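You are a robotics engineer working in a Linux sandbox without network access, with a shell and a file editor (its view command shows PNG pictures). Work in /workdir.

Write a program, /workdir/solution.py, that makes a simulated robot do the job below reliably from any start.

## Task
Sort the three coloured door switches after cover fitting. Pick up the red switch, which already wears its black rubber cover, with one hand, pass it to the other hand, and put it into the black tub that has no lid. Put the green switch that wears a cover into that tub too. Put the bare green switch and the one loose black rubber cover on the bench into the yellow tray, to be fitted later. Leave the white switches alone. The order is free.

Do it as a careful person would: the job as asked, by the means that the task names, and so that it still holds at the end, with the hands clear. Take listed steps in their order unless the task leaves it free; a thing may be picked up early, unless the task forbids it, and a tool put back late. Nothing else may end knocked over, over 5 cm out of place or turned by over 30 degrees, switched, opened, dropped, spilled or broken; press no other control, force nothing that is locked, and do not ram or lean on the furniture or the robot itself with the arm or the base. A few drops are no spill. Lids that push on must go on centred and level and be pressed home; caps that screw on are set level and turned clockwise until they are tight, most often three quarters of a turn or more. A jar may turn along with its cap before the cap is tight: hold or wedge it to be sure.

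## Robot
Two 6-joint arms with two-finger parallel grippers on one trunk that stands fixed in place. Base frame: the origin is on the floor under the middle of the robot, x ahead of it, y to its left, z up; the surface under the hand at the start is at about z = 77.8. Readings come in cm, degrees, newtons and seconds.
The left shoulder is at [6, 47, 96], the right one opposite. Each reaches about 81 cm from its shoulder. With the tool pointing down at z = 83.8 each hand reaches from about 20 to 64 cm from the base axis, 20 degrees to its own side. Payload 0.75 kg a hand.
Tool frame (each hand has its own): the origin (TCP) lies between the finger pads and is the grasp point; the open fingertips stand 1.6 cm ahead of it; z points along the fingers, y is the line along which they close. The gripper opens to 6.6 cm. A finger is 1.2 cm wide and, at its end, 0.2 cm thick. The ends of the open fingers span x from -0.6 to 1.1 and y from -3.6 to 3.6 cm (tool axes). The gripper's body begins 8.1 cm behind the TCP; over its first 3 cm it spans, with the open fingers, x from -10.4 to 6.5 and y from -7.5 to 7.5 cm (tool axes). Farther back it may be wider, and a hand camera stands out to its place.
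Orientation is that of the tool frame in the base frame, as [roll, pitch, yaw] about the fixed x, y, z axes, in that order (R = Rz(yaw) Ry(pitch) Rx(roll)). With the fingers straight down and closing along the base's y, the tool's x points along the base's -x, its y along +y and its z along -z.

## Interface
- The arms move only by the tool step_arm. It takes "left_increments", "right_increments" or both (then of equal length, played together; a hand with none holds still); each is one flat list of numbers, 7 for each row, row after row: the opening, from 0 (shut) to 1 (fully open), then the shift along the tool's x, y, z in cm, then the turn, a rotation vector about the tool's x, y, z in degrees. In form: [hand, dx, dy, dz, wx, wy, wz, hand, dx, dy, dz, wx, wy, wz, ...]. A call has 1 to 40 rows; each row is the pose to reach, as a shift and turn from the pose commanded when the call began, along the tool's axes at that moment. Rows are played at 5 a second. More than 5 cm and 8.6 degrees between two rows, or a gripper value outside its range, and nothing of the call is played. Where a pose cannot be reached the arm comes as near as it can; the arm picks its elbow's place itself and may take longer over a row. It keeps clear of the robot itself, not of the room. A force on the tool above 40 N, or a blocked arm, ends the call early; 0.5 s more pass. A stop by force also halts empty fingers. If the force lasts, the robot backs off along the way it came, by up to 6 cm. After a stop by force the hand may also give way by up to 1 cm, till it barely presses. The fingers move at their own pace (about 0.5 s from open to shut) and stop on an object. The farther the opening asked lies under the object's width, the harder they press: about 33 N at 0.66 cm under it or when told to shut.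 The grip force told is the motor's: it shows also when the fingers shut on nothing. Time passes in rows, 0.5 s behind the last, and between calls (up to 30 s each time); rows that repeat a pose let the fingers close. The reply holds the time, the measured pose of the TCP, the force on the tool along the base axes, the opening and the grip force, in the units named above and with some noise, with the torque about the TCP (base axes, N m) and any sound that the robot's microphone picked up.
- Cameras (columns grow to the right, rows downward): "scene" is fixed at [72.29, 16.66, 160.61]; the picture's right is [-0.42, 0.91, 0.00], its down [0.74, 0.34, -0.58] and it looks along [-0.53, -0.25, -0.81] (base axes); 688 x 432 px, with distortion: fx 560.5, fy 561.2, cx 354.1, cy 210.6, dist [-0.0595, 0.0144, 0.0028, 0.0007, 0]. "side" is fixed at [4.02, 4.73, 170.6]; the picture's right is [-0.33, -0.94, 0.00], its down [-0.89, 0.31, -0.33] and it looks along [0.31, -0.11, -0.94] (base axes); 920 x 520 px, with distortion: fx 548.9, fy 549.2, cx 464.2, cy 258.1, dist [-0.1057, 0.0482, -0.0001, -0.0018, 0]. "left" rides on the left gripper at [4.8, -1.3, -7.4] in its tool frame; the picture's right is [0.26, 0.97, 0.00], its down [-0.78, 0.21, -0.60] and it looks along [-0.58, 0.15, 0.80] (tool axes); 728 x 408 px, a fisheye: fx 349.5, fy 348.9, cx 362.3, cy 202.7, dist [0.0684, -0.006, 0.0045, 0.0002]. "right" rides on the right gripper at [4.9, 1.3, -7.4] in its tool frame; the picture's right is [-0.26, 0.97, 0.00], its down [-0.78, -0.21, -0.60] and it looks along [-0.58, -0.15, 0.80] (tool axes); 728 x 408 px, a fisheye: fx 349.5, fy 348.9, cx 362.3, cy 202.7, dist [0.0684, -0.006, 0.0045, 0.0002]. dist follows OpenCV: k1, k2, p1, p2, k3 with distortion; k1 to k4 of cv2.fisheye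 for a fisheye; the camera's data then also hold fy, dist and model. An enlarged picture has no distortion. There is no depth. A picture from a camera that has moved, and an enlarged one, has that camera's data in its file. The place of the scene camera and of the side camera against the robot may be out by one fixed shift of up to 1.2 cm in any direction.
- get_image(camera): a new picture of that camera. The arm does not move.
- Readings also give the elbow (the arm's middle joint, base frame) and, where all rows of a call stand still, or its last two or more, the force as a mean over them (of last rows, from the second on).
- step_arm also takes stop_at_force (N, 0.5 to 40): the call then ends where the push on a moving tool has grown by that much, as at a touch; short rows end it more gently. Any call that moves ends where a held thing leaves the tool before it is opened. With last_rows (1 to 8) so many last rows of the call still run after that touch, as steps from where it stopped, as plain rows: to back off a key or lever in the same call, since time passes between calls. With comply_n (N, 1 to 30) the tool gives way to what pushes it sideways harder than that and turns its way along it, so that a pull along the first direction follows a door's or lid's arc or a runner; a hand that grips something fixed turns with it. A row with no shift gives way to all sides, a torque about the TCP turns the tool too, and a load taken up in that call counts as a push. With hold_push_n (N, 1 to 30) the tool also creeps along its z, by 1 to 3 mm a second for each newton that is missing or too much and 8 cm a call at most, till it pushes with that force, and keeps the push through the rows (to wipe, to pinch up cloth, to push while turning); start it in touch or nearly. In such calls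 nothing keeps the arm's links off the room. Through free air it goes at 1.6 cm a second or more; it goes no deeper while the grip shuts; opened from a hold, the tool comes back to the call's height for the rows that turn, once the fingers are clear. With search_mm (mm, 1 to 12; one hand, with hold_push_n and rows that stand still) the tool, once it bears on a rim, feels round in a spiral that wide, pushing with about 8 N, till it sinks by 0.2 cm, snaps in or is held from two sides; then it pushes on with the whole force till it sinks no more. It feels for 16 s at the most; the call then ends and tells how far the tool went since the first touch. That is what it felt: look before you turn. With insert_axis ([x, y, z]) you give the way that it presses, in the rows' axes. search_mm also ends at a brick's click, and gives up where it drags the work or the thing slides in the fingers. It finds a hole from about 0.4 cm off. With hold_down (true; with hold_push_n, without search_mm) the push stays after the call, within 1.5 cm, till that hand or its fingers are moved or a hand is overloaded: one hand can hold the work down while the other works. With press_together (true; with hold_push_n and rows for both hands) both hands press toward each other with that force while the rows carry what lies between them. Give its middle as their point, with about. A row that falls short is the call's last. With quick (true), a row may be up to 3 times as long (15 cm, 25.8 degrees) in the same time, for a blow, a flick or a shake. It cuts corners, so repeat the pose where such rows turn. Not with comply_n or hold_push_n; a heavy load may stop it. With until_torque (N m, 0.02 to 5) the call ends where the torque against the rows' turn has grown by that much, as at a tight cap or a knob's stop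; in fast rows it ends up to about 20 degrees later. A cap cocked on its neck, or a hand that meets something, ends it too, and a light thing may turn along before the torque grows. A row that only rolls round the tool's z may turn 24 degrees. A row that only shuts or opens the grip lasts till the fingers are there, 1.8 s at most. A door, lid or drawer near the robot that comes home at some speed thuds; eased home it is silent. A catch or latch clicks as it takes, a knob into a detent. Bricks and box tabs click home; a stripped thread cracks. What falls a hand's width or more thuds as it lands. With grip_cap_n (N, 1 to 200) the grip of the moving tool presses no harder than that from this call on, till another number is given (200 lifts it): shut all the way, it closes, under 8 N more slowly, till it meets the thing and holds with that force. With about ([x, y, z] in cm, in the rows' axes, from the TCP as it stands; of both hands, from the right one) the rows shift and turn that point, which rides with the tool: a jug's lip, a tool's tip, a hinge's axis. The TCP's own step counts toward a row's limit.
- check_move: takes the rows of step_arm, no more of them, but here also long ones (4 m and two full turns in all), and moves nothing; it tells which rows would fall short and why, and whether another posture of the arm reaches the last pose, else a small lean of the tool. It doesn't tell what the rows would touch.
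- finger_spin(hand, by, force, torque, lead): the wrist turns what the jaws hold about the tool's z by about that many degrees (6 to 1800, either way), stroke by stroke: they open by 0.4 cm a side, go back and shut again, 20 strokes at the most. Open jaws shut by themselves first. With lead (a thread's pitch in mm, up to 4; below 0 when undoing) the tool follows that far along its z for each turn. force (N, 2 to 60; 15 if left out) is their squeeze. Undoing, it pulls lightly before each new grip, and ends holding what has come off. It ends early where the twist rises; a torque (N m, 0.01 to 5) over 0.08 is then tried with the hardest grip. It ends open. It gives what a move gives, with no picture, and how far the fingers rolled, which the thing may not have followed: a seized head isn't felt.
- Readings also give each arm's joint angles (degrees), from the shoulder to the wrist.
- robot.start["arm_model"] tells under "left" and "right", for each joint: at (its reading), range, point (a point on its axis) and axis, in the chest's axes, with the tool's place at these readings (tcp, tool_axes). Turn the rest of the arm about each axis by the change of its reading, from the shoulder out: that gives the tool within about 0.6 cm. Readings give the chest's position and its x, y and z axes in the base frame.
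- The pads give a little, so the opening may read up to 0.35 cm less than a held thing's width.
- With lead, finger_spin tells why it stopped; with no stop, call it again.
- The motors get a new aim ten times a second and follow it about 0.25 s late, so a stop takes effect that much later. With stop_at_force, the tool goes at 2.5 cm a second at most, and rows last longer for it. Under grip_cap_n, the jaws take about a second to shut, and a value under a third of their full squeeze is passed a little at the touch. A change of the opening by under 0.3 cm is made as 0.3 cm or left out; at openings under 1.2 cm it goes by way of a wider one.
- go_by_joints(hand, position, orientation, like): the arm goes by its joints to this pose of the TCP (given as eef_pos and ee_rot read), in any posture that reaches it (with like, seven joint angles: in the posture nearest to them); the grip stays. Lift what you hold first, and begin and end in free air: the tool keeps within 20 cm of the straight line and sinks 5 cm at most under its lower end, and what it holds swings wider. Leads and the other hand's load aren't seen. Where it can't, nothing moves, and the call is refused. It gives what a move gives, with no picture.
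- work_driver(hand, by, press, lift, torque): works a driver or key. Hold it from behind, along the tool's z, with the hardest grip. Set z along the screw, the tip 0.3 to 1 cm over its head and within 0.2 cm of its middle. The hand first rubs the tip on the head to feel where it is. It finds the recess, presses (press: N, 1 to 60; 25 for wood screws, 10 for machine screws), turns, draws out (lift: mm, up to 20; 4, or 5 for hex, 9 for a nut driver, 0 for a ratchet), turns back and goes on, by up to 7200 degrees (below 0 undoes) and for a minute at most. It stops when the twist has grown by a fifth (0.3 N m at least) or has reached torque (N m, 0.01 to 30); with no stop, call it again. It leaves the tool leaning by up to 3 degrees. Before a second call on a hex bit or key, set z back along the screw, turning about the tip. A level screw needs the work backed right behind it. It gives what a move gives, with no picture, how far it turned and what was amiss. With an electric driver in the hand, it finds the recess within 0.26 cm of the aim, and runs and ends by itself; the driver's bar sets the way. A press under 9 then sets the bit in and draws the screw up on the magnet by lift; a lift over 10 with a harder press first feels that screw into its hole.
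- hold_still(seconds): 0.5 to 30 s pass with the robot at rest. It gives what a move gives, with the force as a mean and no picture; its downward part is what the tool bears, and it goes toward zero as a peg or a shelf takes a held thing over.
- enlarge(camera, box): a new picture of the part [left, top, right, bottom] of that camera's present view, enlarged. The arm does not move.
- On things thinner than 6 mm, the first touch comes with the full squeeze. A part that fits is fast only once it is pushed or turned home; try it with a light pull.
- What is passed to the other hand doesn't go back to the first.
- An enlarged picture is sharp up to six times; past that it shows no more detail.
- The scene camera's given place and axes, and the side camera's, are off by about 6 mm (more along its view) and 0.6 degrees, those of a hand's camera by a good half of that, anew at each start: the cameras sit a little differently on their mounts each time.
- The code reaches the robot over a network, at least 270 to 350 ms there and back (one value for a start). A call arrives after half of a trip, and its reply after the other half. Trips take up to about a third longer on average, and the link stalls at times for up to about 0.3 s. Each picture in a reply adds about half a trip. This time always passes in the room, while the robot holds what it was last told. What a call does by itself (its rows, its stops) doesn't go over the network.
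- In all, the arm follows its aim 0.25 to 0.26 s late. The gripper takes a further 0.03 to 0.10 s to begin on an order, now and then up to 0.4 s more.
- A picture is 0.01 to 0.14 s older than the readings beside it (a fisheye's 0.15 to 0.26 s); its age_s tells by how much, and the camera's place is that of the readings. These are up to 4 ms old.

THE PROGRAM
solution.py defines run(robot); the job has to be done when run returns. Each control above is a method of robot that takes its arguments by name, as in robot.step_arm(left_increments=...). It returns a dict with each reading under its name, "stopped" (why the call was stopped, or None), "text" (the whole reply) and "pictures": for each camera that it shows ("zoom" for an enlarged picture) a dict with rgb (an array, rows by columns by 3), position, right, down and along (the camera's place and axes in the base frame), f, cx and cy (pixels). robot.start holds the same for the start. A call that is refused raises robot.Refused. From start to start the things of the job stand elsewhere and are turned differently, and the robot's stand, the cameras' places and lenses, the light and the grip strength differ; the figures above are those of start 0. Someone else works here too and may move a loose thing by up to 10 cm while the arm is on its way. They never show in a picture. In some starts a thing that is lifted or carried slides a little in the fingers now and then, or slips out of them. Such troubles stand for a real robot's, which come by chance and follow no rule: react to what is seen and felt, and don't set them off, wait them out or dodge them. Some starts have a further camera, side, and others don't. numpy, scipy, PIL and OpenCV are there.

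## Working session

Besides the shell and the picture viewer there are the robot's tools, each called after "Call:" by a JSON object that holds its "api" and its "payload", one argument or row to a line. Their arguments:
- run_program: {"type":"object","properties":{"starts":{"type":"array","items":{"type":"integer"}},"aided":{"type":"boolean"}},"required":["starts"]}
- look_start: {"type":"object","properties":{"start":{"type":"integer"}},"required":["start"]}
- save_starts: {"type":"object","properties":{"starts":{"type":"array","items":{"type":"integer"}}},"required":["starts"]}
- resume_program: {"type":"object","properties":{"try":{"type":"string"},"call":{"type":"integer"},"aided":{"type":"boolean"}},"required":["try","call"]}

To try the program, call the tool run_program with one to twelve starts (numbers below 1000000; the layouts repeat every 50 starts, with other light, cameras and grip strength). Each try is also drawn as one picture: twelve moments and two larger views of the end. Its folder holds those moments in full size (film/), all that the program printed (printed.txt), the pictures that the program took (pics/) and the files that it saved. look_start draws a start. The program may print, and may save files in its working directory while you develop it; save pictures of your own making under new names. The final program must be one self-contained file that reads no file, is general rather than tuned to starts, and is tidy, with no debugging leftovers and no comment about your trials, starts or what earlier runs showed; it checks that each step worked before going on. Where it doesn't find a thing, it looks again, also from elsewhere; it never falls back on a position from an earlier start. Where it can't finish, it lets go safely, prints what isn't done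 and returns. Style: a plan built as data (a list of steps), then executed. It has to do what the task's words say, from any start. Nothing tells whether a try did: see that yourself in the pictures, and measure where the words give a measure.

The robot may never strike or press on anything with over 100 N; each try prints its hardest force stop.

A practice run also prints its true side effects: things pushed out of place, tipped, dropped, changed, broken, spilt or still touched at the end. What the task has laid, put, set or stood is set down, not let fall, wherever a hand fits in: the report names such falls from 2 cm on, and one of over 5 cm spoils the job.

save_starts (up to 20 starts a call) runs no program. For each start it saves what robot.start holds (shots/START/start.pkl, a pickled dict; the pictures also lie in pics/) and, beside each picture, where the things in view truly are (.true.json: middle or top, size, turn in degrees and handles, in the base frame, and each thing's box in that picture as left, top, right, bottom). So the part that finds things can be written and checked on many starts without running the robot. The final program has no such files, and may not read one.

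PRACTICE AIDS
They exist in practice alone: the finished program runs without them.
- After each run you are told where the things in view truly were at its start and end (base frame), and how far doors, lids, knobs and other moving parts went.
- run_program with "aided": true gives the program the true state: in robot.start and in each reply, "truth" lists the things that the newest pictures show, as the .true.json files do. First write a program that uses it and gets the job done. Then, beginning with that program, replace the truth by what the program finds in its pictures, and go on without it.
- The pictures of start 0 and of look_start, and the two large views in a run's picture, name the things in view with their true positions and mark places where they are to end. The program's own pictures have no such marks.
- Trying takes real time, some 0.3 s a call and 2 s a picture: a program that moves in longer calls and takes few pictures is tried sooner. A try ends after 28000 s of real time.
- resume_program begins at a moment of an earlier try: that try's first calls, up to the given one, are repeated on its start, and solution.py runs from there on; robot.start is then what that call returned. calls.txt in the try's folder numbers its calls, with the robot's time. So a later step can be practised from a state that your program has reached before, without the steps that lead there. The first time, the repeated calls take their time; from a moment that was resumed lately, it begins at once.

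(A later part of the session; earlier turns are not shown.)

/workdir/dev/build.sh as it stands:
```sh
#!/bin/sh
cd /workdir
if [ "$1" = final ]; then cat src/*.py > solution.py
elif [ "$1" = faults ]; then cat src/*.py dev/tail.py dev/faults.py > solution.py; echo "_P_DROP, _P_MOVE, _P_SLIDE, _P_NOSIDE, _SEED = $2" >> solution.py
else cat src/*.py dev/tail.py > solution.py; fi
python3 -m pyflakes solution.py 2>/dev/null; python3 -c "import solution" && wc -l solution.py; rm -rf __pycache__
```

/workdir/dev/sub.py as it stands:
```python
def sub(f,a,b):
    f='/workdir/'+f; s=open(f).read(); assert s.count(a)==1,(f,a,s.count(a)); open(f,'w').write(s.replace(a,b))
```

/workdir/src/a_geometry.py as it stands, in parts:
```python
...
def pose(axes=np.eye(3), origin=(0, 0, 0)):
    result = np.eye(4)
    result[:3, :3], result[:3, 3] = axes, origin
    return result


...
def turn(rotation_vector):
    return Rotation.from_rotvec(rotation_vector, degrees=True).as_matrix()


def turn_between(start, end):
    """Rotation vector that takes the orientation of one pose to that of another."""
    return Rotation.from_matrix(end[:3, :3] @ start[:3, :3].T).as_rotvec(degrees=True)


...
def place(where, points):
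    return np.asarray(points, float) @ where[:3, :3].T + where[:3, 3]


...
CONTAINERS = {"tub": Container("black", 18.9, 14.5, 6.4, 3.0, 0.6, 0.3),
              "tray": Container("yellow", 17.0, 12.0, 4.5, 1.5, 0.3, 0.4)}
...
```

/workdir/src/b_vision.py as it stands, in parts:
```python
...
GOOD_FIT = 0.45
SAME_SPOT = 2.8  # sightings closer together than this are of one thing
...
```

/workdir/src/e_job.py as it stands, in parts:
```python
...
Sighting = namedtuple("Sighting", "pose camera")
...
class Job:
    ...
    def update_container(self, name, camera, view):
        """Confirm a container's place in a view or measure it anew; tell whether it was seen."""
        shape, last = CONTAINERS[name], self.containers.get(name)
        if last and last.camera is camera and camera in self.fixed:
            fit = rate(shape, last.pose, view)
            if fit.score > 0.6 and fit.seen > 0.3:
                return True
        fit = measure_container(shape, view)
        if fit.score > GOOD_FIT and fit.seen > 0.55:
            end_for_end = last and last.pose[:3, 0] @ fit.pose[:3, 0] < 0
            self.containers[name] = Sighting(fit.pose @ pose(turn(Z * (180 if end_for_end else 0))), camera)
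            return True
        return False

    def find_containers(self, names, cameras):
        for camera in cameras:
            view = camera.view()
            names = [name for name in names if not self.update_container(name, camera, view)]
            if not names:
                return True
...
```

View /workdir/runs/018_start4232/pics/010_scene.png

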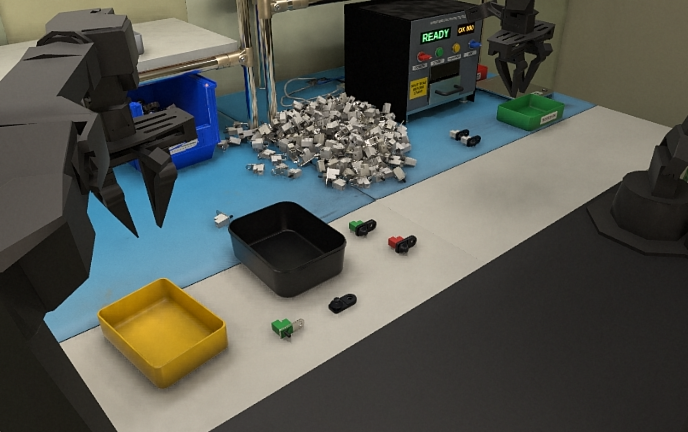

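View /workdir/runs/018_start4232/pics/011_side.png

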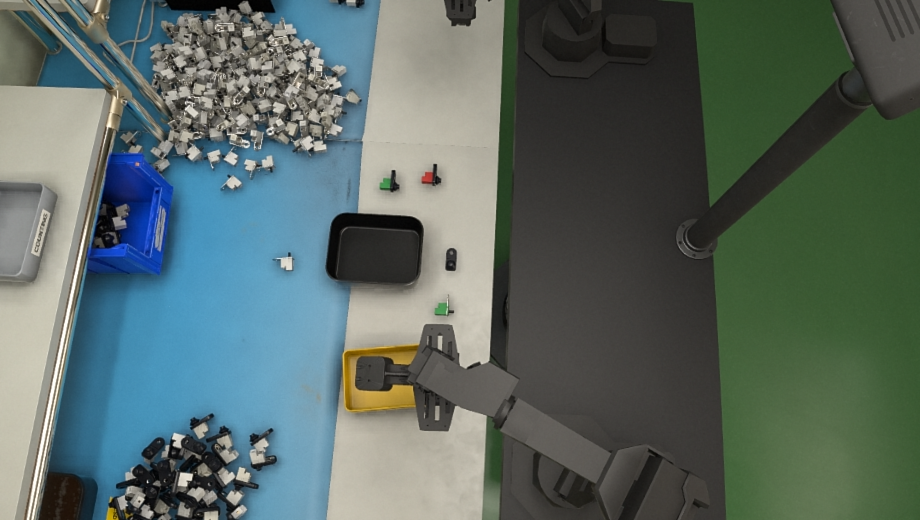

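```bash
cd /workdir; cat src/c_robot.py src/d_planning.py
```

```text
# ---------------------------------------------------------------- arms and cameras

JOINT_LIMITS = np.array([(-120, 140), (-98, 66), (24, 155), (-140, 140), (6, 123), (-173, 173)]).T
JOINT_PLAY = np.array([0.5, 1.9, 0.9, 0.5, 0.5, 0.5])  # what friction swallows at a reversal
TRAVEL_Z = BENCH_Z + 9.0  # a hand and its load cross the bench above this, clear of every rim
GRIP_FORCE = 18
Load = namedtuple("Load", "part pose width")  # the pose is in the tool frame


class Chain:
    """Kinematics of one arm, from the model that the robot reports."""

    def __init__(self, start, hand):
        model = start["arm_model"][hand]
        chest = pose(np.transpose(start["chest axes"]), start["chest position"])
        self.used = np.ptp(model["range"], axis=1) > 0
        self.rest = np.array(model["at"])[self.used]
        self.points = place(chest, model["point"])[self.used]
        self.axes = np.array([unit(chest[:3, :3] @ a) for a in np.array(model["axis"])[self.used]])
        axes = Rotation.from_matrix(np.transpose(model["tool_axes"])).as_matrix()
        self.tool = chest @ pose(axes, model["tcp"])
        self.shoulder, elbow, wrist = self.points[[1, 2, 4]]
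        self.wrist = place(inv(self.tool), wrist)
        self.span = 0.995 * (norm(elbow - self.shoulder) + norm(wrist - elbow))

    def forward(self, joints):
        """The tool's pose, and the point and axis of each joint."""
        link, points, axes = np.eye(4), [], []
        spins = turn(self.axes * (joints - self.rest)[:, None])
        for point, axis, spin in zip(self.points, self.axes, spins):
            points.append(place(link, point))
            axes.append(link[:3, :3] @ axis)
            link = link @ pose(spin, point - spin @ point)
        return link @ self.tool, np.array(points), np.array(axes)

    def approach(self, target, joints):
        """The joints nearest to the given ones that reach a pose, and by how much they miss it."""
        for _ in range(25):
            tool, points, axes = self.forward(joints)
            error = np.r_[target[:3, 3] - tool[:3, 3], 20 * np.radians(turn_between(tool, target))]
            if norm(error) < 0.005:
                break
            slopes = np.hstack([np.cross(axes, tool[:3, 3] - points), 20 * axes])
            step = np.degrees(np.linalg.solve(slopes @ slopes.T + np.eye(6) / 50, slopes @ error))
            joints = joints + step * min(1, 20 / np.abs(step).max())
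        return joints, norm(error)

    def within_span(self, target):
        return norm(place(target, self.wrist) - self.shoulder) < self.span

    def solve(self, target):
        """Joints for a pose with the elbow up and the wrist unflipped, or None."""
        if not self.within_span(target):
            return None
        tool, _, axes = self.forward(self.rest)
        seed = self.rest + np.eye(6)[5] * (turn_between(tool, target) @ axes[5])
        joints, miss = self.approach(target, seed)
        joints = (joints + 180) % 360 - 180
        within = np.array_equal(joints, np.clip(joints, *JOINT_LIMITS))
        return joints if within and miss < 0.05 else None

    def strain(self, *targets):
        """Cost of working near a limit or with the arm stretched; infinite if out of reach."""
        worst = 0
        for target in targets:
            joints = self.solve(target)
            if joints is None:
                return np.inf
            worst = max(worst, 4 * ramp(np.abs(JOINT_LIMITS - joints).min(), 24, 0) ** 2,
                        8 * ramp(joints[2], 66, 38) ** 2)
        return worst


class Arm:
    """One arm with its gripper. Moves make up for the joints' friction and check where they end."""

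    def __init__(self, robot, hand):
        self.robot, self.hand, self.chain = robot, hand, Chain(robot.start, hand)
        self.opening, self.load, self.slack = FULL_OPENING, None, np.zeros(6)
        self.read(robot.start)
        side = np.sign(self.chain.shoulder[1])
        self.parking = pose(FINGERS_DOWN, (30, 34 * side, BENCH_Z + 28))

    def read(self, reply):
        axes = Rotation.from_euler("xyz", reply[f"{self.hand}_ee_rot"], degrees=True).as_matrix()
        self.tool = pose(axes, reply[f"{self.hand}_eef_pos"])
        self.angles = np.array(reply[f"{self.hand}_joint angles"])[self.chain.used]
        self.width = reply[f"{self.hand}_gripper_width"]

    def joints(self):
        return self.chain.approach(self.tool, self.angles)[0]

    def solids(self):
        """Convex solids that together enclose the arm."""
        _, points, _ = self.chain.forward(self.angles)
        links = [np.vstack([end + box(*[(-5, 5)] * 3) for end in points[list(ends)]])
                 for ends in ((1, 2), (2, 4), (4, 5))]
        return links + [place(self.tool, piece) for piece in finger_pieces(self.width) + [PALM]]

    def raised(self, tool):
        """The pose lifted until the hand and its load are at travel height."""
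        points = Gripper.at(self.opening if self.load is None else self.load.width).corners
        if self.load:
            points = np.vstack([points, place(self.load.pose, PARTS[self.load.part].corners)])
        return shifted(tool, Z * max(TRAVEL_Z - place(tool, points)[:, 2].min(), 0))

    def send(self, rows):
        value = self.opening / FULL_OPENING
        flat = [round(float(number), 4) for row in rows for number in (value, *row)]
        reply = self.robot.step_arm(**{f"{self.hand}_increments": flat}, grip_cap_n=GRIP_FORCE)
        self.read(reply)
        return reply["stopped"]

    def lost_load(self):
        return self.load is not None and self.width < 0.45 * self.load.width

    def set_opening(self, opening):
        """Open to a width, or with 0 shut the fingers, and wait till they rest."""
        self.opening, before = min(opening, FULL_OPENING), np.inf
        for _ in range(4):
            if min(abs(self.width - before), abs(self.width - self.opening)) < 0.1:
                return
            before = self.width
            self.send([np.zeros(6)] * 3)

    def release(self):
        width, self.load = self.load.width, None
        self.set_opening(width + RELEASE_ROOM)

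    def joint_path(self, target, pace):
        """Rows of joints that carry the TCP along a straight line, easing in and out."""
        start, goal = self.joints(), self.chain.solve(target)
        if goal is None:
            raise Failed(f"the {self.hand} hand cannot reach {target[:3, 3].round(1)}")
        line = target[:3, 3] - self.tool[:3, 3]
        blend = [self.chain.forward(start + (goal - start) * s)[0] for s in np.linspace(0, 1, 9)]
        swing = 8 * max(norm(turn_between(a, b)) for a, b in zip(blend, blend[1:]))
        count = int(1.5 * max(norm(line) / pace, swing / 4.5)) + 2
        path = []
        for time in np.linspace(0, 1, count + 1)[1:]:
            share = time * time * (3 - 2 * time)
            joints = start + (goal - start) * share
            way = pose(self.chain.forward(joints)[0][:3, :3], self.tool[:3, 3] + line * share)
            path.append(self.chain.approach(way, joints)[0])
        return path + path[-1:]

    def follow(self, path):
        """Play rows of joints, each led by the slack that its joint has to take up."""
        start = self.joints()
        slacks = [self.slack]
        for step in np.diff([start] + path, axis=0):
            slacks.append(np.clip(slacks[-1] + 15 * step, -JOINT_PLAY / 2, JOINT_PLAY / 2))
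        aims = np.array([start] + path) + slacks
        origin = inv(self.chain.forward(aims[0])[0])
        steps = [origin @ self.chain.forward(aim)[0] for aim in aims[1:]]
        stopped = self.send([np.r_[step[:3, 3], turn_between(np.eye(4), step)] for step in steps])
        now = self.joints()
        row = np.argmin(norm(aims - slacks - now, axis=1)) if stopped else -1
        stuck = np.clip(aims[row] - now, -JOINT_PLAY / 2, JOINT_PLAY / 2)
        self.slack = np.where(np.abs(now - start) > 0.3, slacks[row], stuck)
        if self.lost_load():
            raise Failed(f"the {self.load.part} has left the {self.hand} hand")
        if stopped:
            raise Failed(f"the {self.hand} arm was stopped: {stopped}")

    def miss(self, target):
        """How far the tool is from a pose; six degrees count as a centimetre."""
        distance = norm(target[:3, 3] - self.tool[:3, 3])
        return max(distance, norm(turn_between(self.tool, target)) / 6)

    def move(self, target, pace=2.8, tolerance=0.7, passes=3):
        for _ in range(passes):
            if self.miss(target) < tolerance:
                return
            path = self.joint_path(target, pace)
            for first in range(0, len(path), 34):
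                self.follow(path[first:first + 34])
            if self.miss(target) > 2.5:
                raise Failed(f"the {self.hand} hand ends {self.miss(target):.1f} cm off its aim")

    def ease_to(self, target):
        """One slow move. If something stops the hand short, take the push off and say so."""
        way = unit(target[:3, 3] - self.tool[:3, 3])
        self.follow(self.joint_path(target, 0.6))
        short = (target[:3, 3] - self.tool[:3, 3]) @ way
        if short > 0.28:
            self.send([np.r_[-short * way @ self.tool[:3, :3], 0, 0, 0]] * 2)
        return short > 0.28

    def rise(self):
        """Go up to travel height, drawing in toward the shoulder if straight up is out of reach."""
        above = self.raised(self.tool)
        inward = unit((self.chain.shoulder - self.tool[:3, 3]) * (1, 1, 0))
        ways = (shifted(above, distance * inward) for distance in (0, 1, 2, 4, 7))
        self.move(next((way for way in ways if self.chain.solve(way) is not None), above),
                  pace=1.8, tolerance=1.0)

    def withdraw(self):
        """Rise from wherever the hand is, forgetting a load that is gone."""
        self.send([np.zeros(6)])
        if self.lost_load():
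            self.load = None
        self.rise()

    def travel(self, target, bend=None):
        """Rise, cross the bench (by way of a bend, if given) and come down to the target."""
        self.rise()
        if bend is not None:
            self.move(self.raised(pose(self.tool[:3, :3], bend)), tolerance=1.5)
        self.move(self.raised(target), tolerance=1.0)
        self.move(target, pace=1.8)

    def park(self):
        if self.miss(self.parking) > 2:
            self.travel(self.parking)


class Camera:
    """A fixed camera. Its views mask the arms."""

    def __init__(self, robot, name, arms):
        self.robot, self.name, self.arms = robot, name, arms
        self.gains = white_balance(robot.start["pictures"][name])
        self.lens = View(robot.start["pictures"][name], self.gains)

    def develop(self, picture):
        view = View(picture, self.gains)
        view.hide([solid for arm in self.arms for solid in arm.solids()])
        return view

    def view(self):
        return self.develop(self.robot.get_image(camera=self.name)["pictures"][self.name])

    def close_view(self, point, radius=5.0):
        """An enlarged view round a point."""
        size = np.array(self.lens.hidden.shape[::-1])
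        half = int(np.clip(radius * self.lens.scale(point), 30, size.min() / 2))
        middle = np.clip(self.lens.project(point), half, size - half).astype(int)
        corners = [int(value) for value in (*(middle - half), *(middle + half))]
        view = self.develop(self.robot.enlarge(camera=self.name, box=corners)["pictures"]["zoom"])
        return view.shrunk(min(1.0, 70 / view.scale(point)))


class HandCamera(Camera):
    """The camera on a hand. Its place on the mount is found from how it sees the fingers."""

    def __init__(self, robot, arm, other):
        super().__init__(robot, arm.hand, [other])
        self.arm = arm
        self.told_mount = self.mount = inv(arm.tool) @ self.lens.pose
        self.finger_sights = [(copy.copy(self.lens), arm.width)]

    def calibrate(self):
        picture = self.robot.get_image(camera=self.name)["pictures"][self.name]
        self.finger_sights.append((View(picture, self.gains), self.arm.width))
        for view, _ in self.finger_sights:
            view.pose = self.told_mount
        fingers, support = calibrate_on_fingers(self.finger_sights)
        self.mount = inv(fingers) @ self.told_mount
        return support

    def develop(self, picture):
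        self.arm.tool = camera_pose(picture) @ inv(self.told_mount)
        view = View(picture, self.gains)
        view.pose = self.arm.tool @ self.mount
        view.hide([place(self.arm.tool, along_edges(piece, 0.5))
                   for piece in finger_pieces(self.arm.width)])
        return view

    def close_view(self, point, radius=5.0):
        self.lens.pose = self.arm.tool @ self.mount
        return super().close_view(point, radius)


# ---------------------------------------------------------------- choosing poses for the hands

PAD_X = 0.3  # the middle line of the finger pads, along the tool's x
BITE = 0.9  # how far the fingertips reach past a grip point
TIP_CLEARANCE = 0.15  # between the fingertips and the surface under a part
LOOK_DISTANCE = 12
Grasp = namedtuple("Grasp", "grip pose opening")  # the pose is the tool's, in the part's frame


def cheapest(options, further_costs):
    """The best of (cost, option) pairs and its whole cost; None if there is no possible one.

    further_costs(option) yields more costs, which are worked out only while the option can win.
    """
    best, least = None, np.inf
    for cost, option in sorted(options, key=lambda pair: pair[0]):
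        if cost >= least:
            break
        for cost in itertools.accumulate(further_costs(option), initial=cost):
            if cost >= least:
                break
        else:
            best, least = option, cost
    return best, least


def crowding(gap, wanted):
    return np.inf if gap < 0.2 else 6 * ramp(gap, wanted, 0) ** 2


def looking_at(point, axes, distance=LOOK_DISTANCE):
    """Tool pose from which the hand camera sees a point in the clear, ahead of the fingers."""
    return pose(axes, point - axes @ (-0.2 * distance, 0, distance))


def leaning_hands(tilts, yaws):
    """(tilt, tool axes) for fingers that point down or lean in one of eight directions."""
    for tilt, yaw in itertools.product(tilts, yaws):
        for heading in range(0, 360, 45) if tilt else [0]:
            yield tilt, turn(turn(Z * heading) @ X * tilt) @ turn(Z * yaw) @ FINGERS_DOWN


def plan_look(arm, point, distance):
    options = [(tilt / 15 + norm(turn_between(arm.tool, pose(axes))) / 180,
                looking_at(point, axes, distance))
               for tilt, axes in leaning_hands((0, 15, 30, 40), range(0, 360, 90))]
    return cheapest(options, lambda tool: [arm.chain.strain(arm.raised(tool))])[0]


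def grasp_along(grip, across, along, room=JAW_ROOMS[0]):
    axes = np.column_stack([np.cross(across, along), across, along])
    origin = grip.point - axes @ (PAD_X, 0, FINGERTIP[2] - BITE)
    return Grasp(grip, pose(axes, origin), grip.width + room)


def awkwardness(shape, grasp):
    """Cost of fingers that meet the part off the grip, may hit it coming in, or hide it."""
    _, point, axis, width = grasp.grip
    wider = shape.surface[np.abs((shape.surface - point) @ axis) > width / 2 + 0.15]
    closed = Gripper.at(width).gap(grasp.pose, wider)
    opened = Gripper.at(grasp.opening).gap(grasp.pose, shape.surface)
    hidden = ramp(place(inv(grasp.pose), shape.centre)[0], 0, -1.5)
    return 5 * max(0.3 - closed, 0) + crowding(opened, 1.0) + hidden


def repeats(grasp, failed):
    """How many of the failed grasps are like this one."""
    return sum(norm(turn_between(grasp.pose, other.pose)) < 12 for other in failed)


def resting_down(shape, where):
    """The way down in a lying part's own frame: its nearest resting side's, if that is near."""
    down = where[:3, :3].T @ -Z
    nearest = min(shape.downs, key=lambda side: angle(side, down))
    return unit(nearest) if angle(nearest, down) < 12 else down


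def grasps_from_above(shape, where, names):
    """(cost, grasp) pairs for a lying part, with the fingertips just clear of the surface."""
    down = resting_down(shape, where)
    floor = (shape.corners @ down).max()
    leans = (0, 12, -12, 24, -24, 35, -35)
    for grip, side, lean, room in itertools.product(shape.grips, (1, -1), leans, JAW_ROOMS):
        across = side * grip.axis
        if grip.name in names and abs(across @ down) < 0.6:
            along = turn(across * lean) @ unit(down - across * (across @ down))
            grasp = grasp_along(grip, across, along, room)
            tips = place(grasp.pose, Gripper.at(grasp.opening).corners)
            lift = max((tips @ down).max() - floor + TIP_CLEARANCE, 0) / (along @ down)
            if lift < BITE + 0.25:
                cost = names[grip.name] + (angle(along, down) / 20) ** 2 + lift
                yield cost, grasp._replace(pose=backed_off(grasp.pose, lift))


def plan_grasp(arm, shape, where, names, obstacles, failed):
    """Best grasp of a lying part among the named grips (name: cost), unlike those that failed."""
    def further_costs(grasp):
        tool, hand = where @ grasp.pose, Gripper.at(grasp.opening)
        way = [tool, backed_off(tool, 3), backed_off(tool, 6), shifted(tool, 3 * Z)]
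        look = looking_at(place(where, shape.centre), tool[:3, :3])
        yield repeats(grasp, failed) + norm(turn_between(arm.tool, tool)) / 300
        yield awkwardness(shape, grasp)
        yield crowding(min(hand.gap(step, obstacles) for step in way), 1.6)
        yield arm.chain.strain(tool, shifted(arm.raised(tool), Z), look)

    return cheapest(grasps_from_above(shape, where, names), further_costs)


def plan_set_down(arm, spots, walls, neighbours):
    """Tool pose that lays the load on one of the (cost, floor point) spots, as flat as can be."""
    shape, hand = PARTS[arm.load.part], Gripper.at(arm.load.width + RELEASE_ROOM)
    corners, centre = place(arm.load.pose, shape.corners), place(arm.load.pose, shape.centre)
    body = place(arm.load.pose, shape.surface[::12])
    wall_tree, neighbour_tree = cKDTree(walls[:, :2]), cKDTree(neighbours[:, :2])
    options = []
    for tilt, axes in leaning_hands((0, 12, 24, 34), range(0, 360, 30)):
        offset = axes @ centre
        offset[2] = (np.vstack([corners, hand.corners]) @ axes[2]).min()
        drop = centre @ axes[2] - offset[2]
        cost = 1.5 * drop + (tilt / 30) ** 2 + norm(turn_between(arm.tool, pose(axes))) / 200
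        options += [(cost + extra, pose(axes, spot - offset)) for extra, spot in spots]

    def further_costs(tool):
        yield 0 if arm.chain.within_span(shifted(tool, 9 * Z)) else np.inf
        outline = place(tool, body)[:, :2]
        yield crowding(wall_tree.query(outline)[0].min(), 3.0)
        yield 5 * ramp(neighbour_tree.query(outline)[0].min(), 1.5, 0) ** 2
        yield 5 * ramp(hand.gap(tool, neighbours), 1.5, 0) ** 2
        yield 2.5 * crowding(min(hand.gap(shifted(tool, z * Z), walls) for z in (0, 3)), 2.8)
        yield arm.chain.strain(tool, shifted(tool, 9 * Z))

    return cheapest(options, further_costs)


def spots_inside(container, where, empty):
    """Floor points of a container; the first part is best laid off the middle, to leave room."""
    length, width = container.half - 4
    return [(empty * max(3 - abs(x), 0), place(where, (x, y, container.floor)))
            for x in np.linspace(-length, length, 7) for y in np.linspace(-width, width, 5)]


def plan_meeting(giver, taker, spots, obstacles, failed):
    """Where the giver holds its load out, and the taker's grasp: the hands meet in a V."""
    load, shape = giver.load, PARTS[giver.load.part]
    holding, giver_hand = inv(load.pose), Gripper.at(load.width + RELEASE_ROOM)
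    in_the_way = place(holding, giver_hand.surface())
    grasps = []
    for grip, side, roll in itertools.product(BODY_GRIPS, (1, -1), range(0, 360, 15)):
        grasp = grasp_along(grip, side * grip.axis, turn(grip.axis * roll) @ Y)
        along, spread = grasp.pose[:3, 2], angle(grasp.pose[:3, 2], holding[:3, 2])
        if 70 < spread < 125:
            hand = Gripper.at(grasp.opening)
            boot_first = 4 * max(along[1], 0)
            cost = (awkwardness(shape, grasp) + crowding(hand.gap(grasp.pose, in_the_way), 1.2)
                    + boot_first + abs(spread - 90) / 30 + repeats(grasp, failed))
            grasps.append((cost, grasp))
    sideways = unit(giver.chain.shoulder - taker.chain.shoulder)
    options = []
    for cost, grasp in sorted(grasps, key=lambda pair: pair[0])[:4]:
        giving, taking = holding[:3, 2], grasp.pose[:3, 2]
        vee = [unit(giving + taking), unit(taking - giving)]
        level = Rotation.align_vectors([-Z, sideways], vee)[0].as_matrix()
        for heading, lean in itertools.product((0, 20, -20), (0, 12, -12)):
            axes = turn(Z * heading) @ turn(X * lean) @ level
            for extra, spot in spots:
                part = giver.raised(pose(axes, spot - axes @ shape.centre) @ holding) @ load.pose
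                options.append((cost + extra + (abs(heading) + abs(lean)) / 40, (part, grasp)))

    def further_costs(option):
        part, grasp = option
        giving, taking = part @ holding, part @ grasp.pose
        yield crowding(min(giver_hand.gap(giving, obstacles),
                           Gripper.at(FULL_OPENING).gap(taking, obstacles)), 2.5)
        yield giver.chain.strain(giving, backed_off(giving, 7))
        yield taker.chain.strain(taking, looking_at(part[:3, 3], taking[:3, :3]))

    return cheapest(options, further_costs)


def plan_bend(start, end, container, where):
    """A point to go by so that a load does not pass over a container; None if there is no need."""
    def cost(bend):
        way = np.vstack([np.linspace(start, bend, 12), np.linspace(bend, end, 12)])
        return (norm(bend - start) + norm(end - bend)
                + 4 * max(container.depth_inside(where, way).max() + 5, 0))

    corners = place(where, box(*[(-half - 5, half + 5) for half in container.half], [0]))
    bends = [np.array([x, y, start[2]]) for x, y, _ in corners if x > min(start[0], end[0]) - 1]
    best = min([start] + bends, key=cost)
    return best if cost(best) < cost(start) - 1 else None
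```

```bash
cd /workdir; cp -r src src_before_partial; python3 - <<'EOF'
import sys; sys.path.insert(0,'dev')
from sub import sub
sub('src/e_job.py', '''        """Confirm a container's place in a view or measure it anew; tell whether it was seen."""
        shape, last = CONTAINERS[name], self.containers.get(name)
''', '''        """Confirm a container's place in a view or measure it anew; tell whether it was seen.

        A short stretch of outline fits in several ways, so it counts only near the last place.
        """
        shape, last = CONTAINERS[name], self.containers.get(name)
''')
sub('src/e_job.py', '''        if fit.score > GOOD_FIT and fit.seen > 0.55:
            end_for_end = last and last.pose[:3, 0] @ fit.pose[:3, 0] < 0
            where = fit.pose @ pose(turn(Z * 180)) if end_for_end else fit.pose
            self.containers[name] = Sighting(where, camera)
            return True
        return False
''', '''        end_for_end = last and last.pose[:3, 0] @ fit.pose[:3, 0] < 0
        where = fit.pose @ pose(turn(Z * 180)) if end_for_end else fit.pose
        as_before = (last and camera in self.fixed and norm(turn_between(last.pose, where)) < 10
                     and norm(where[:3, 3] - last.pose[:3, 3]) < SAME_SPOT)
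        least_score, least_seen = (0.7, 0.35) if as_before and fit.seen < 0.55 else (GOOD_FIT, 0.55)
        if fit.score > least_score and fit.seen > least_seen:
            self.containers[name] = Sighting(where, camera)
            return True
        return False
''')
sub('src/e_job.py', '''        least_score, least_seen = (0.7, 0.35) if as_before and fit.seen < 0.55 else (GOOD_FIT, 0.55)
        if fit.score > least_score and fit.seen > least_seen:
''', '''        if (fit.score > GOOD_FIT and fit.seen > 0.55
                or as_before and fit.score > 0.7 and fit.seen > 0.35):
''')
EOF
sed -n '/def update_container/,/def find_containers/p' src/e_job.py; sh dev/build.sh; cat src/a_geometry.py
```

```text
    def update_container(self, name, camera, view):
        """Confirm a container's place in a view or measure it anew; tell whether it was seen.

        A short stretch of outline fits in several ways, so it counts only near the last place.
        """
        shape, last = CONTAINERS[name], self.containers.get(name)
        if last and last.camera is camera and camera in self.fixed:
            fit = rate(shape, last.pose, view)
            if fit.score > 0.6 and fit.seen > 0.3:
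                return True
        fit = measure_container(shape, view)
        end_for_end = last and last.pose[:3, 0] @ fit.pose[:3, 0] < 0
        where = fit.pose @ pose(turn(Z * 180)) if end_for_end else fit.pose
        as_before = (last and camera in self.fixed and norm(turn_between(last.pose, where)) < 10
                     and norm(where[:3, 3] - last.pose[:3, 3]) < SAME_SPOT)
        if (fit.score > GOOD_FIT and fit.seen > 0.55
                or as_before and fit.score > 0.7 and fit.seen > 0.35):
            self.containers[name] = Sighting(where, camera)
            return True
        return False

    def find_containers(self, names, cameras):
1608 solution.py
"""Sort the three coloured door switches and the loose rubber cover.

The job is a list of steps (build_plan) that Job.execute works through. Things are found by their
colour and then measured by fitting their outline in the hand cameras, so every grasp is aimed
relative to the fingers and not by the arm's readings alone. Units are cm and degrees; a pose is a
4 x 4 matrix, in the base frame unless its name says otherwise.
"""
import copy
import functools
import itertools
from collections import Counter, defaultdict, namedtuple

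import cv2
import numpy as np
from numpy.linalg import inv, norm
from scipy.ndimage import map_coordinates
from scipy.spatial import ConvexHull, cKDTree
from scipy.spatial.transform import Rotation

BENCH_Z = 77.8
WORK_AREA = ((21.0, 60.0), (-46.0, 50.0))  # x and y limits within which things are sought
X, Y, Z = np.eye(3)
FINGERS_DOWN = np.diag([-1.0, 1.0, -1.0])


class Failed(Exception):
    """A step did not work; the message says what was seen or felt."""


# ---------------------------------------------------------------- geometry

def pose(axes=np.eye(3), origin=(0, 0, 0)):
    result = np.eye(4)
    result[:3, :3], result[:3, 3] = axes, origin
    return result


def unit(vector):
    return np.asarray(vector, float) / norm(vector)


def turn(rotation_vector):
    return Rotation.from_rotvec(rotation_vector, degrees=True).as_matrix()


def turn_between(start, end):
    """Rotation vector that takes the orientation of one pose to that of another."""
    return Rotation.from_matrix(end[:3, :3] @ start[:3, :3].T).as_rotvec(degrees=True)


def align(start, end):
    """Smallest rotation that takes one direction to another."""
    return Rotation.align_vectors([unit(end)], [unit(start)])[0].as_matrix()


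def angle(first, second):
    return np.degrees(np.arccos(np.clip(unit(first) @ unit(second), -1, 1)))


def place(where, points):
    return np.asarray(points, float) @ where[:3, :3].T + where[:3, 3]


def shifted(where, shift):
    return pose(where[:3, :3], where[:3, 3] + shift)


def backed_off(tool, distance):
    return shifted(tool, -distance * tool[:3, 2])


def ramp(values, zero, one):
    return np.clip((values - zero) / (one - zero), 0, 1)


def in_work_area(point):
    return all(low <= value <= high for value, (low, high) in zip(point, WORK_AREA))


# ---------------------------------------------------------------- shapes

def box(xs, ys, zs):
    return np.array(list(itertools.product(xs, ys, zs)), float)


def arc(centre, radius, start, end, count):
    angles = np.radians(np.linspace(start, end, count))
    return np.array(centre) + radius * np.column_stack([np.cos(angles), np.sin(angles)])


def rounded_rectangle(length, width, radius):
    x, y = length / 2 - radius, width / 2 - radius
    corners = [(x, y), (-x, y), (-x, -y), (x, -y)]
    return np.vstack([arc(c, radius, 90 * i, 90 * i + 90, 5) for i, c in enumerate(corners)])


def stack(axis, *layers):
    """Corners of a convex solid, from (flat outline, height along the axis) layers."""
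    return np.vstack([np.insert(flat, axis, height, axis=1) for flat, height in layers])


def along_loop(corners, spacing):
    """Evenly spaced points round a closed polygon."""
    loop = np.vstack([corners, corners[:1]])
    run = np.r_[0, np.cumsum(norm(np.diff(loop, axis=0), axis=1))]
    marks = np.arange(min(spacing, run[-1]) / 2, run[-1], spacing)
    return np.column_stack([np.interp(marks, run, column) for column in loop.T])


def along_edges(corners, spacing):
    """Points on the edges of a convex solid."""
    return np.vstack([corners] + [along_loop(corners[face], spacing)
                                  for face in ConvexHull(corners).simplices])


Grip = namedtuple("Grip", "name point axis width")


class Shape:
    """Convex pieces of named materials, the ways the thing can lie, and where it can be gripped.

    Switches and covers have x along the tab toward the plunger and y out along the plunger.
    Each of `downs` is a direction in that frame which points down when the thing is at rest.
    """

    def __init__(self, pieces, colour, downs=(), grips=()):
        self.pieces, self.colour, self.downs, self.grips = pieces, colour, downs, grips
        self.corners = np.vstack([corners for _, corners in pieces])
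        self.centre = (self.corners.min(0) + self.corners.max(0)) / 2
        self.size = norm(np.ptp(self.corners, axis=0))
        surface = np.vstack([along_edges(corners, 0.3) for _, corners in pieces])
        self.surface = surface[np.unique(np.round(surface / 0.25), axis=0, return_index=True)[1]]

    def lying(self, down, yaw, spot):
        """Pose of the thing at rest on the bench, its middle over the spot."""
        axes = turn(Z * yaw) @ align(down, -Z)
        x, y, _ = np.asarray(spot) - axes @ self.centre
        return pose(axes, (x, y, BENCH_Z - (self.corners @ axes[2]).min()))


def plunger_ring(radius, height):
    return arc((1.4, 0), radius, 0, 337.5, 16), height


def switch_body(colour, top):
    return [(colour, box((0.83, 2.09), (-2.38, top), (-0.68, 0.68))),
            (colour, box((0.52, 0.83), (-1.49, top), (-0.67, 0.67))),
            (colour, box((-0.3, 0.52), (-1.77, top), (-0.59, 0.59)))]


def cover_pieces():
    flat = np.vstack([arc((-1.39, 0), 1.11, 90, 270, 11), arc((2.08, -0.69), 0.42, -90, 0, 4),
                      arc((2.08, 0.69), 0.42, 0, 90, 4)])
    waist = plunger_ring(0.54, 1.53)
    return [("black", stack(1, (flat, 0), (flat, 0.69))),
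            ("black", stack(1, plunger_ring(0.69, 0.69), plunger_ring(1.1, 0.98), waist)),
            ("black", stack(1, waist, plunger_ring(0.48, 1.97)))]


BODY_GRIPS = (Grip("body", (0.9, -1.15, 0), X, 2.4), Grip("body", (1.35, -1.5, 0), Z, 1.35))
TAB_GRIPS = (Grip("tab", (-1.55, 0.35, 0), Y, 0.7), Grip("tab", (-1.3, 0.35, 0), Z, 2.2))
SWITCH_DOWNS = (Z, -Z, (-0.53, -0.85, 0), (-0.35, 0.94, 0), (1, -0.12, 0))


def metal_plate(back, front):
    outline = np.vstack([arc((-1.4, 0), 0.85, 90, 270, 9), [(2.25, -0.85), (2.25, 0.85)]])
    return "metal", stack(1, (outline, back), (outline, front))


def covered_switch(colour):
    pieces = switch_body(colour, -0.02) + [metal_plate(-0.015, -0.005)] + cover_pieces()
    return Shape(pieces, colour, SWITCH_DOWNS, BODY_GRIPS + TAB_GRIPS)


def bare_switch(colour):
    pieces = switch_body(colour, 0.13) + [
        metal_plate(0.13, 0.3),
        (colour, box((0.03, 2.12), (0.3, 0.41), (-0.71, 0.71))),
        ("black", stack(1, plunger_ring(0.27, 0.41), plunger_ring(0.27, 1.57)))]
    socket_grip = Grip("socket", (-0.2, -0.68, 0), Y, 2.15)
    return Shape(pieces, colour, SWITCH_DOWNS, BODY_GRIPS + (socket_grip,))


def loose_cover():
    grips = (Grip("middle", (0, 0.35, 0), Z, 2.2), Grip("tab", (-1.0, 0.35, 0), Y, 0.7),
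             Grip("ends", (0, 0.35, 0), X, 5.0))
    downs = (-Y, (-0.35, 0.94, 0), (-0.05, 0.53, 0.85), (-0.05, 0.53, -0.85), Z, -Z, X)
    return Shape(cover_pieces(), "black", downs, grips)


class Container(Shape):
    """An open box with rounded corners; its origin is the middle of its underside."""

    def __init__(self, colour, length, width, height, radius, taper, floor):
        self.half, self.height, self.floor = np.array([length, width]) / 2, height, floor
        self.rim = rounded_rectangle(length, width, radius)
        self.base = rounded_rectangle(length - 2 * taper, width - 2 * taper, radius)
        super().__init__([(colour, stack(2, (self.base, 0), (self.rim, height)))], colour)
        self.surface = stack(2, *[(along_loop(self.base + (self.rim - self.base) * share, 0.6),
                                   share * height) for share in np.linspace(0, 1, 7)])

    def depth_inside(self, where, points):
        """How far points lie inside the rim, seen from above; negative outside."""
        return (self.half - np.abs(place(inv(where), points)[..., :2])).min(-1)


PARTS = {"red switch": covered_switch("red"), "covered green switch": covered_switch("green"),
         "bare green switch": bare_switch("green"), "loose cover": loose_cover()}
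CONTAINERS = {"tub": Container("black", 18.9, 14.5, 6.4, 3.0, 0.6, 0.3),
              "tray": Container("yellow", 17.0, 12.0, 4.5, 1.5, 0.3, 0.4)}

FULL_OPENING = 6.6
FINGERTIP = np.array([0.42, 0.0, 1.55])  # middle of the fingers' ends, in the tool frame
BLADE = np.array([(-0.07, 0, 1.49), (0.9, 0.02, 1.53), (-0.07, 0.19, 1.49), (0.9, 0.19, 1.53),
                  (-3.16, 0.85, -7), (1.9, 0.5, -3.3), (1.85, 2.31, -3.3), (0, 2.8, -7)])
SHOULDER = stack(1, *[(np.vstack([arc((1.4, -4.7), 1.2, -60, 120, 7), [(1.6, -8), (-3, -8)]]), y)
                      for y in (0.85, 2.85)])
PALM = np.vstack([box((-10.4, 6.5), (-7.5, 7.5), [-8.1]),
                  box((-13.5, 6.5), (-7.5, 7.5), (-11, -20))])
JAW_ROOMS = (1.9, 1.2)  # how much wider than a part the fingers come round it: freely, by a wall
RELEASE_ROOM = 1.3  # and how much wider they leave it


def both_fingers(corners, opening):
    return [(corners + Y * opening / 2) * (1, side, 1) for side in (-1, 1)]


def finger_pieces(opening):
    return both_fingers(BLADE, opening) + both_fingers(SHOULDER, opening)


class Gripper:
    """The space that a hand takes up at one opening, in its tool frame."""

    def __init__(self, opening):
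        self.pieces = finger_pieces(opening) + [PALM]
        self.corners = np.vstack(self.pieces)
        self.faces = [np.unique(ConvexHull(p).equations.round(4), axis=0) for p in self.pieces]

    @staticmethod
    @functools.lru_cache(maxsize=None)
    def at(opening):
        return Gripper(min(opening, FULL_OPENING))

    def gap(self, tool, points):
        """Distance from the hand to the nearest of the points (never more than the true one)."""
        local = place(inv(tool), points)
        return min((local @ f[:, :3].T + f[:, 3]).max(1).min(initial=99) for f in self.faces)

    def surface(self):
        return np.vstack([along_edges(piece, 0.8) for piece in self.pieces])
```

Call:
{"api": "run_program", "payload": {
  "starts": [4232,5132,5103,5111]
}}

```text
start 4232: the program ran to its end; ended at 436 s after 214 calls; force stops 0; side effects: none; picture: runs/019_start4232/film.png
truly, at the start (base frame, cm): red master switch middle [36.1, -13.4, 78.9], turned -90.0 degrees; upper black tub middle [45.5, 5.9, 81.1], turned -90.0 degrees; green master switch middle [45.1, -11.4, 78.9], turned -90.0 degrees; green master switch middle [31.2, 15.6, 78.6], turned -90.0 degrees; yellow rework tray middle [40.8, 31.4, 80.0], turned 8.0 degrees; rubber cover middle [30.0, 5.6, 78.6], turned -90.0 degrees; cover's boot middle [33.4, -12.0, 78.9], slid to 0.0 (shut 0.0, open 0.4); rubber cover middle [34.4, -13.4, 78.9], turned -90.0 degrees; cover's boot middle [42.4, -10.0, 78.9], slid to 0.0 (shut 0.0, open 0.4); rubber cover middle [43.4, -11.4, 78.9], turned -90.0 degrees; switch plunger middle [29.3, 17.0, 78.7], slid to 0.0 (shut 0.0, open 0.8); cover's boot middle [30.0, 7.0, 79.6], slid to 0.0 (shut 0.0, open 0.4); bare door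 switch middle [58.3, -22.1, 78.8], turned 70.0 degrees; bare door switch middle [59.9, -23.7, 80.8], turned 90.0 degrees; switch plunger middle [56.5, -27.6, 78.9], slid to 0.0 (shut 0.0, open 0.8); switch plunger middle [53.5, -31.3, 78.6], slid to 0.01 (shut 0.0, open 0.8)
truly, at the end (base frame, cm): red master switch middle [47.7, 9.0, 79.0], turned -75.0 degrees; upper black tub middle [45.4, 5.8, 81.1], turned -90.0 degrees; green master switch middle [40.2, 5.9, 79.2], turned 96.0 degrees; green master switch middle [37.9, 32.1, 79.0], turned 179.0 degrees; yellow rework tray middle [40.4, 31.3, 80.0], turned 8.0 degrees; rubber cover middle [44.0, 32.2, 79.0], turned -85.0 degrees; switch plunger middle [39.3, 34.0, 79.1], slid to 0.0 (shut 0.0, open 0.8); cover's boot middle [43.9, 33.6, 80.0], slid to 0.0 (shut 0.0, open 0.4); bare door switch middle [55.4, -31.8, 79.8], turned -52.0 degrees; bare door switch middle [57.5, -30.1, 78.8], turned 169.0 degrees; cover's boot middle [47.8, 8.4, 82.0], slid to 0.0 (shut 0.0, open 0.4); bare door switch middle [59.8, -35.1, 80.5], turned -63.0 degrees; bare door switch middle [58.7, -26.7, 78.8], turned 75.0 degrees; bare door switch middle [62.2, -33.7, 81.1], turned -64.0 degrees; bare door switch middle [62.1, -32.8, 83.2], turned 157.0 degrees; bare door switch middle [59.2, -28.1, 80.2], turned -103.0 degrees
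truly, parts that move: cover's boot slides from 0 (shut) to 4 (open) mm: 0 at the start, 0 to 0 on the way, 0 at the end; switch plunger slides from 0 (shut) to 8 (open) mm: 0 at the start, 0 to 0.1 on the way, 0 at the end
435.1 All four parts are sorted.

start 5132: the program ran to its end; ended at 405 s after 197 calls; force stops 0; side effects: none; picture: runs/019_start5132/film.png
truly, at the start (base frame, cm): red master switch middle [36.1, -13.4, 78.9], turned -90.0 degrees; upper black tub middle [45.5, 5.9, 81.1], turned -90.0 degrees; green master switch middle [45.1, -11.4, 78.9], turned -90.0 degrees; green master switch middle [31.2, 15.6, 78.6], turned -90.0 degrees; yellow rework tray middle [40.8, 31.4, 80.0], turned 8.0 degrees; rubber cover middle [30.0, 5.6, 78.6], turned -90.0 degrees; switch plunger middle [29.3, 17.0, 78.7], slid to 0.0 (shut 0.0, open 0.8); cover's boot middle [30.0, 7.0, 79.6], slid to 0.0 (shut 0.0, open 0.4); cover's boot middle [33.4, -12.0, 78.9], slid to 0.0 (shut 0.0, open 0.4); rubber cover middle [34.4, -13.4, 78.9], turned -90.0 degrees; cover's boot middle [42.4, -10.0, 78.9], slid to 0.0 (shut 0.0, open 0.4); rubber cover middle [43.4, -11.4, 78.9], turned -90.0 degrees; switch plunger middle [64.2, 6.9, 78.9], slid to 0.0 (shut 0.0, open 0.8); bare door switch middle [65.3, 9.0, 78.8], turned 7.0 degrees; rubber cover middle [64.9, 43.9, 79.2], turned -140.0 degrees; covered door switch middle [63.8, 45.2, 78.9], turned -140.0 degrees
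truly, at the end (base frame, cm): red master switch middle [47.2, 7.7, 79.0], turned -65.0 degrees; upper black tub middle [45.5, 5.6, 81.1], turned -89.0 degrees; green master switch middle [40.3, 5.6, 79.2], turned 96.0 degrees; green master switch middle [38.2, 31.5, 79.0], turned -178.0 degrees; yellow rework tray middle [41.1, 31.2, 80.0], turned 8.0 degrees; rubber cover middle [44.6, 31.5, 79.0], turned -85.0 degrees; switch plunger middle [39.5, 33.5, 79.1], slid to 0.0 (shut 0.0, open 0.8); cover's boot middle [44.5, 32.8, 80.0], slid to 0.0 (shut 0.0, open 0.4); bare door switch middle [55.4, -31.9, 79.8], turned -52.0 degrees; bare door switch middle [57.5, -30.2, 78.8], turned 169.0 degrees; bare door switch middle [59.8, -35.1, 80.5], turned -63.0 degrees; bare door switch middle [58.7, -26.8, 78.8], turned 75.0 degrees; bare door switch middle [62.2, -33.7, 81.1], turned -64.0 degrees; bare door switch middle [62.1, -32.9, 83.2], turned 157.0 degrees; bare door switch middle [59.2, -28.1, 80.2], turned -103.0 degrees; cover's boot middle [47.3, 7.2, 82.0], slid to 0.0 (shut 0.0, open 0.4)
truly, parts that move: switch plunger slides from 0 (shut) to 8 (open) mm: 0 at the start, 0 to 0.1 on the way, 0 at the end; cover's boot slides from 0 (shut) to 4 (open) mm: 0 at the start, 0 to 0 on the way, 0 at the end
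404.0 All four parts are sorted.

start 5103: the program ran to its end; ended at 387 s after 191 calls; force stops 0; side effects: none; picture: runs/019_start5103/film.png
truly, at the start (base frame, cm): red master switch middle [36.1, -18.4, 78.9], turned -90.0 degrees; upper black tub middle [45.5, 0.9, 81.1], turned -90.0 degrees; green master switch middle [45.1, -16.4, 78.9], turned -90.0 degrees; green master switch middle [31.2, 10.6, 78.6], turned -90.0 degrees; yellow rework tray middle [44.3, 21.1, 80.2], turned -103.0 degrees; rubber cover middle [30.0, 0.6, 78.6], turned -90.0 degrees; switch plunger middle [29.3, 12.0, 78.7], slid to 0.0 (shut 0.0, open 0.8); cover's boot middle [30.0, 2.0, 79.6], slid to 0.0 (shut 0.0, open 0.4); cover's boot middle [33.4, -17.0, 78.9], slid to 0.0 (shut 0.0, open 0.4); rubber cover middle [34.4, -18.4, 78.9], turned -90.0 degrees; cover's boot middle [42.4, -15.0, 78.9], slid to 0.0 (shut 0.0, open 0.4); rubber cover middle [43.4, -16.4, 78.9], turned -90.0 degrees; switch plunger middle [64.2, 1.9, 78.9], slid to 0.0 (shut 0.0, open 0.8); bare door switch middle [65.3, 4.0, 78.8], turned 7.0 degrees
truly, at the end (base frame, cm): red master switch middle [46.5, 5.4, 80.4], turned -20.0 degrees; upper black tub middle [45.2, 0.5, 81.1], turned -88.0 degrees; green master switch middle [40.8, -0.6, 79.2], turned 93.0 degrees; green master switch middle [44.0, 18.4, 79.1], turned -91.0 degrees; yellow rework tray middle [44.3, 21.3, 80.2], turned -104.0 degrees; rubber cover middle [44.9, 24.3, 79.1], turned -29.0 degrees; cover's boot middle [43.7, 25.0, 80.1], slid to 0.0 (shut 0.0, open 0.4); switch plunger middle [42.1, 19.8, 79.2], slid to 0.0 (shut 0.0, open 0.8); bare door switch middle [55.4, -36.9,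 79.8], turned -52.0 degrees; switch plunger middle [56.5, -32.6, 78.9], slid to 0.0 (shut 0.0, open 0.8); bare door switch middle [57.5, -35.2, 78.8], turned 169.0 degrees; bare door switch middle [58.7, -31.8, 78.8], turned 75.0 degrees; bare door switch middle [59.2, -33.1, 80.2], turned -103.0 degrees; bare door switch middle [59.9, -28.8, 80.8], turned 90.0 degrees; bare door switch middle [59.8, -40.1, 80.5], turned -63.0 degrees; bare door switch middle [58.3, -27.1, 78.8], turned 70.0 degrees
truly, parts that move: switch plunger slides from 0 (shut) to 8 (open) mm: 0 at the start, 0 to 0.1 on the way, 0 at the end; cover's boot slides from 0 (shut) to 4 (open) mm: 0 at the start, 0 to 0.2 on the way, 0 at the end
380.3 All four parts are sorted.

start 5111: the program ran to its end; ended at 350 s after 190 calls; force stops 0; side effects: none; picture: runs/019_start5111/film.png
truly, at the start (base frame, cm): red master switch middle [36.1, -18.4, 78.9], turned -90.0 degrees; upper black tub middle [45.5, 0.9, 81.1], turned -90.0 degrees; green master switch middle [45.1, -16.4, 78.9], turned -90.0 degrees; green master switch middle [31.2, 10.6, 78.6], turned -90.0 degrees; yellow rework tray middle [41.3, 27.4, 80.0], turned 23.0 degrees; rubber cover middle [30.0, 0.6, 78.6], turned -90.0 degrees; switch plunger middle [29.3, 12.0, 78.7], slid to 0.0 (shut 0.0, open 0.8); cover's boot middle [30.0, 2.0, 79.6], slid to 0.0 (shut 0.0, open 0.4); cover's boot middle [33.4, -17.0, 78.9], slid to 0.0 (shut 0.0, open 0.4); rubber cover middle [34.4, -18.4, 78.9], turned -90.0 degrees; cover's boot middle [42.4, -15.0, 78.9], slid to 0.0 (shut 0.0, open 0.4); rubber cover middle [43.4, -16.4, 78.9], turned -90.0 degrees; switch plunger middle [64.2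, 1.9, 78.9], slid to 0.0 (shut 0.0, open 0.8); bare door switch middle [65.3, 4.0, 78.8], turned 7.0 degrees
truly, at the end (base frame, cm): red master switch middle [46.8, 4.5, 80.6], turned -48.0 degrees; upper black tub middle [45.4, 0.8, 81.1], turned -89.0 degrees; green master switch middle [42.5, 2.9, 79.2], turned -99.0 degrees; green master switch middle [39.3, 26.2, 79.0], turned -140.0 degrees; yellow rework tray middle [41.1, 27.6, 80.0], turned 23.0 degrees; rubber cover middle [44.1, 29.9, 79.0], turned -85.0 degrees; switch plunger middle [39.2, 28.6, 79.1], slid to 0.0 (shut 0.0, open 0.8); cover's boot middle [44.0, 31.3, 80.0], slid to 0.0 (shut 0.0, open 0.4); bare door switch middle [55.4, -36.8, 79.8], turned -52.0 degrees; switch plunger middle [56.5, -32.6, 78.9], slid to 0.0 (shut 0.0, open 0.8); bare door switch middle [57.5, -35.1, 78.8], turned 169.0 degrees; bare door switch middle [58.7, -31.7, 78.8], turned 75.0 degrees; switch plunger middle [60.5, -36.6, 81.1], slid to 0.01 (shut 0.0, open 0.8); bare door switch middle [59.2, -33.1, 80.2], turned -103.0 degrees; bare door switch middle [59.9, -28.7, 80.8], turned 90.0 degrees; bare door switch middle [59.8, -40.1, 80.5], turned -63.0 degrees
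truly, parts that move: switch plunger slides from 0 (shut) to 8 (open) mm: 0 at the start, 0 to 0.1 on the way, 0.1 at the end; cover's boot slides from 0 (shut) to 4 (open) mm: 0 at the start, 0 to 0.3 on the way, 0 at the end
344.2 All four parts are sorted.
```

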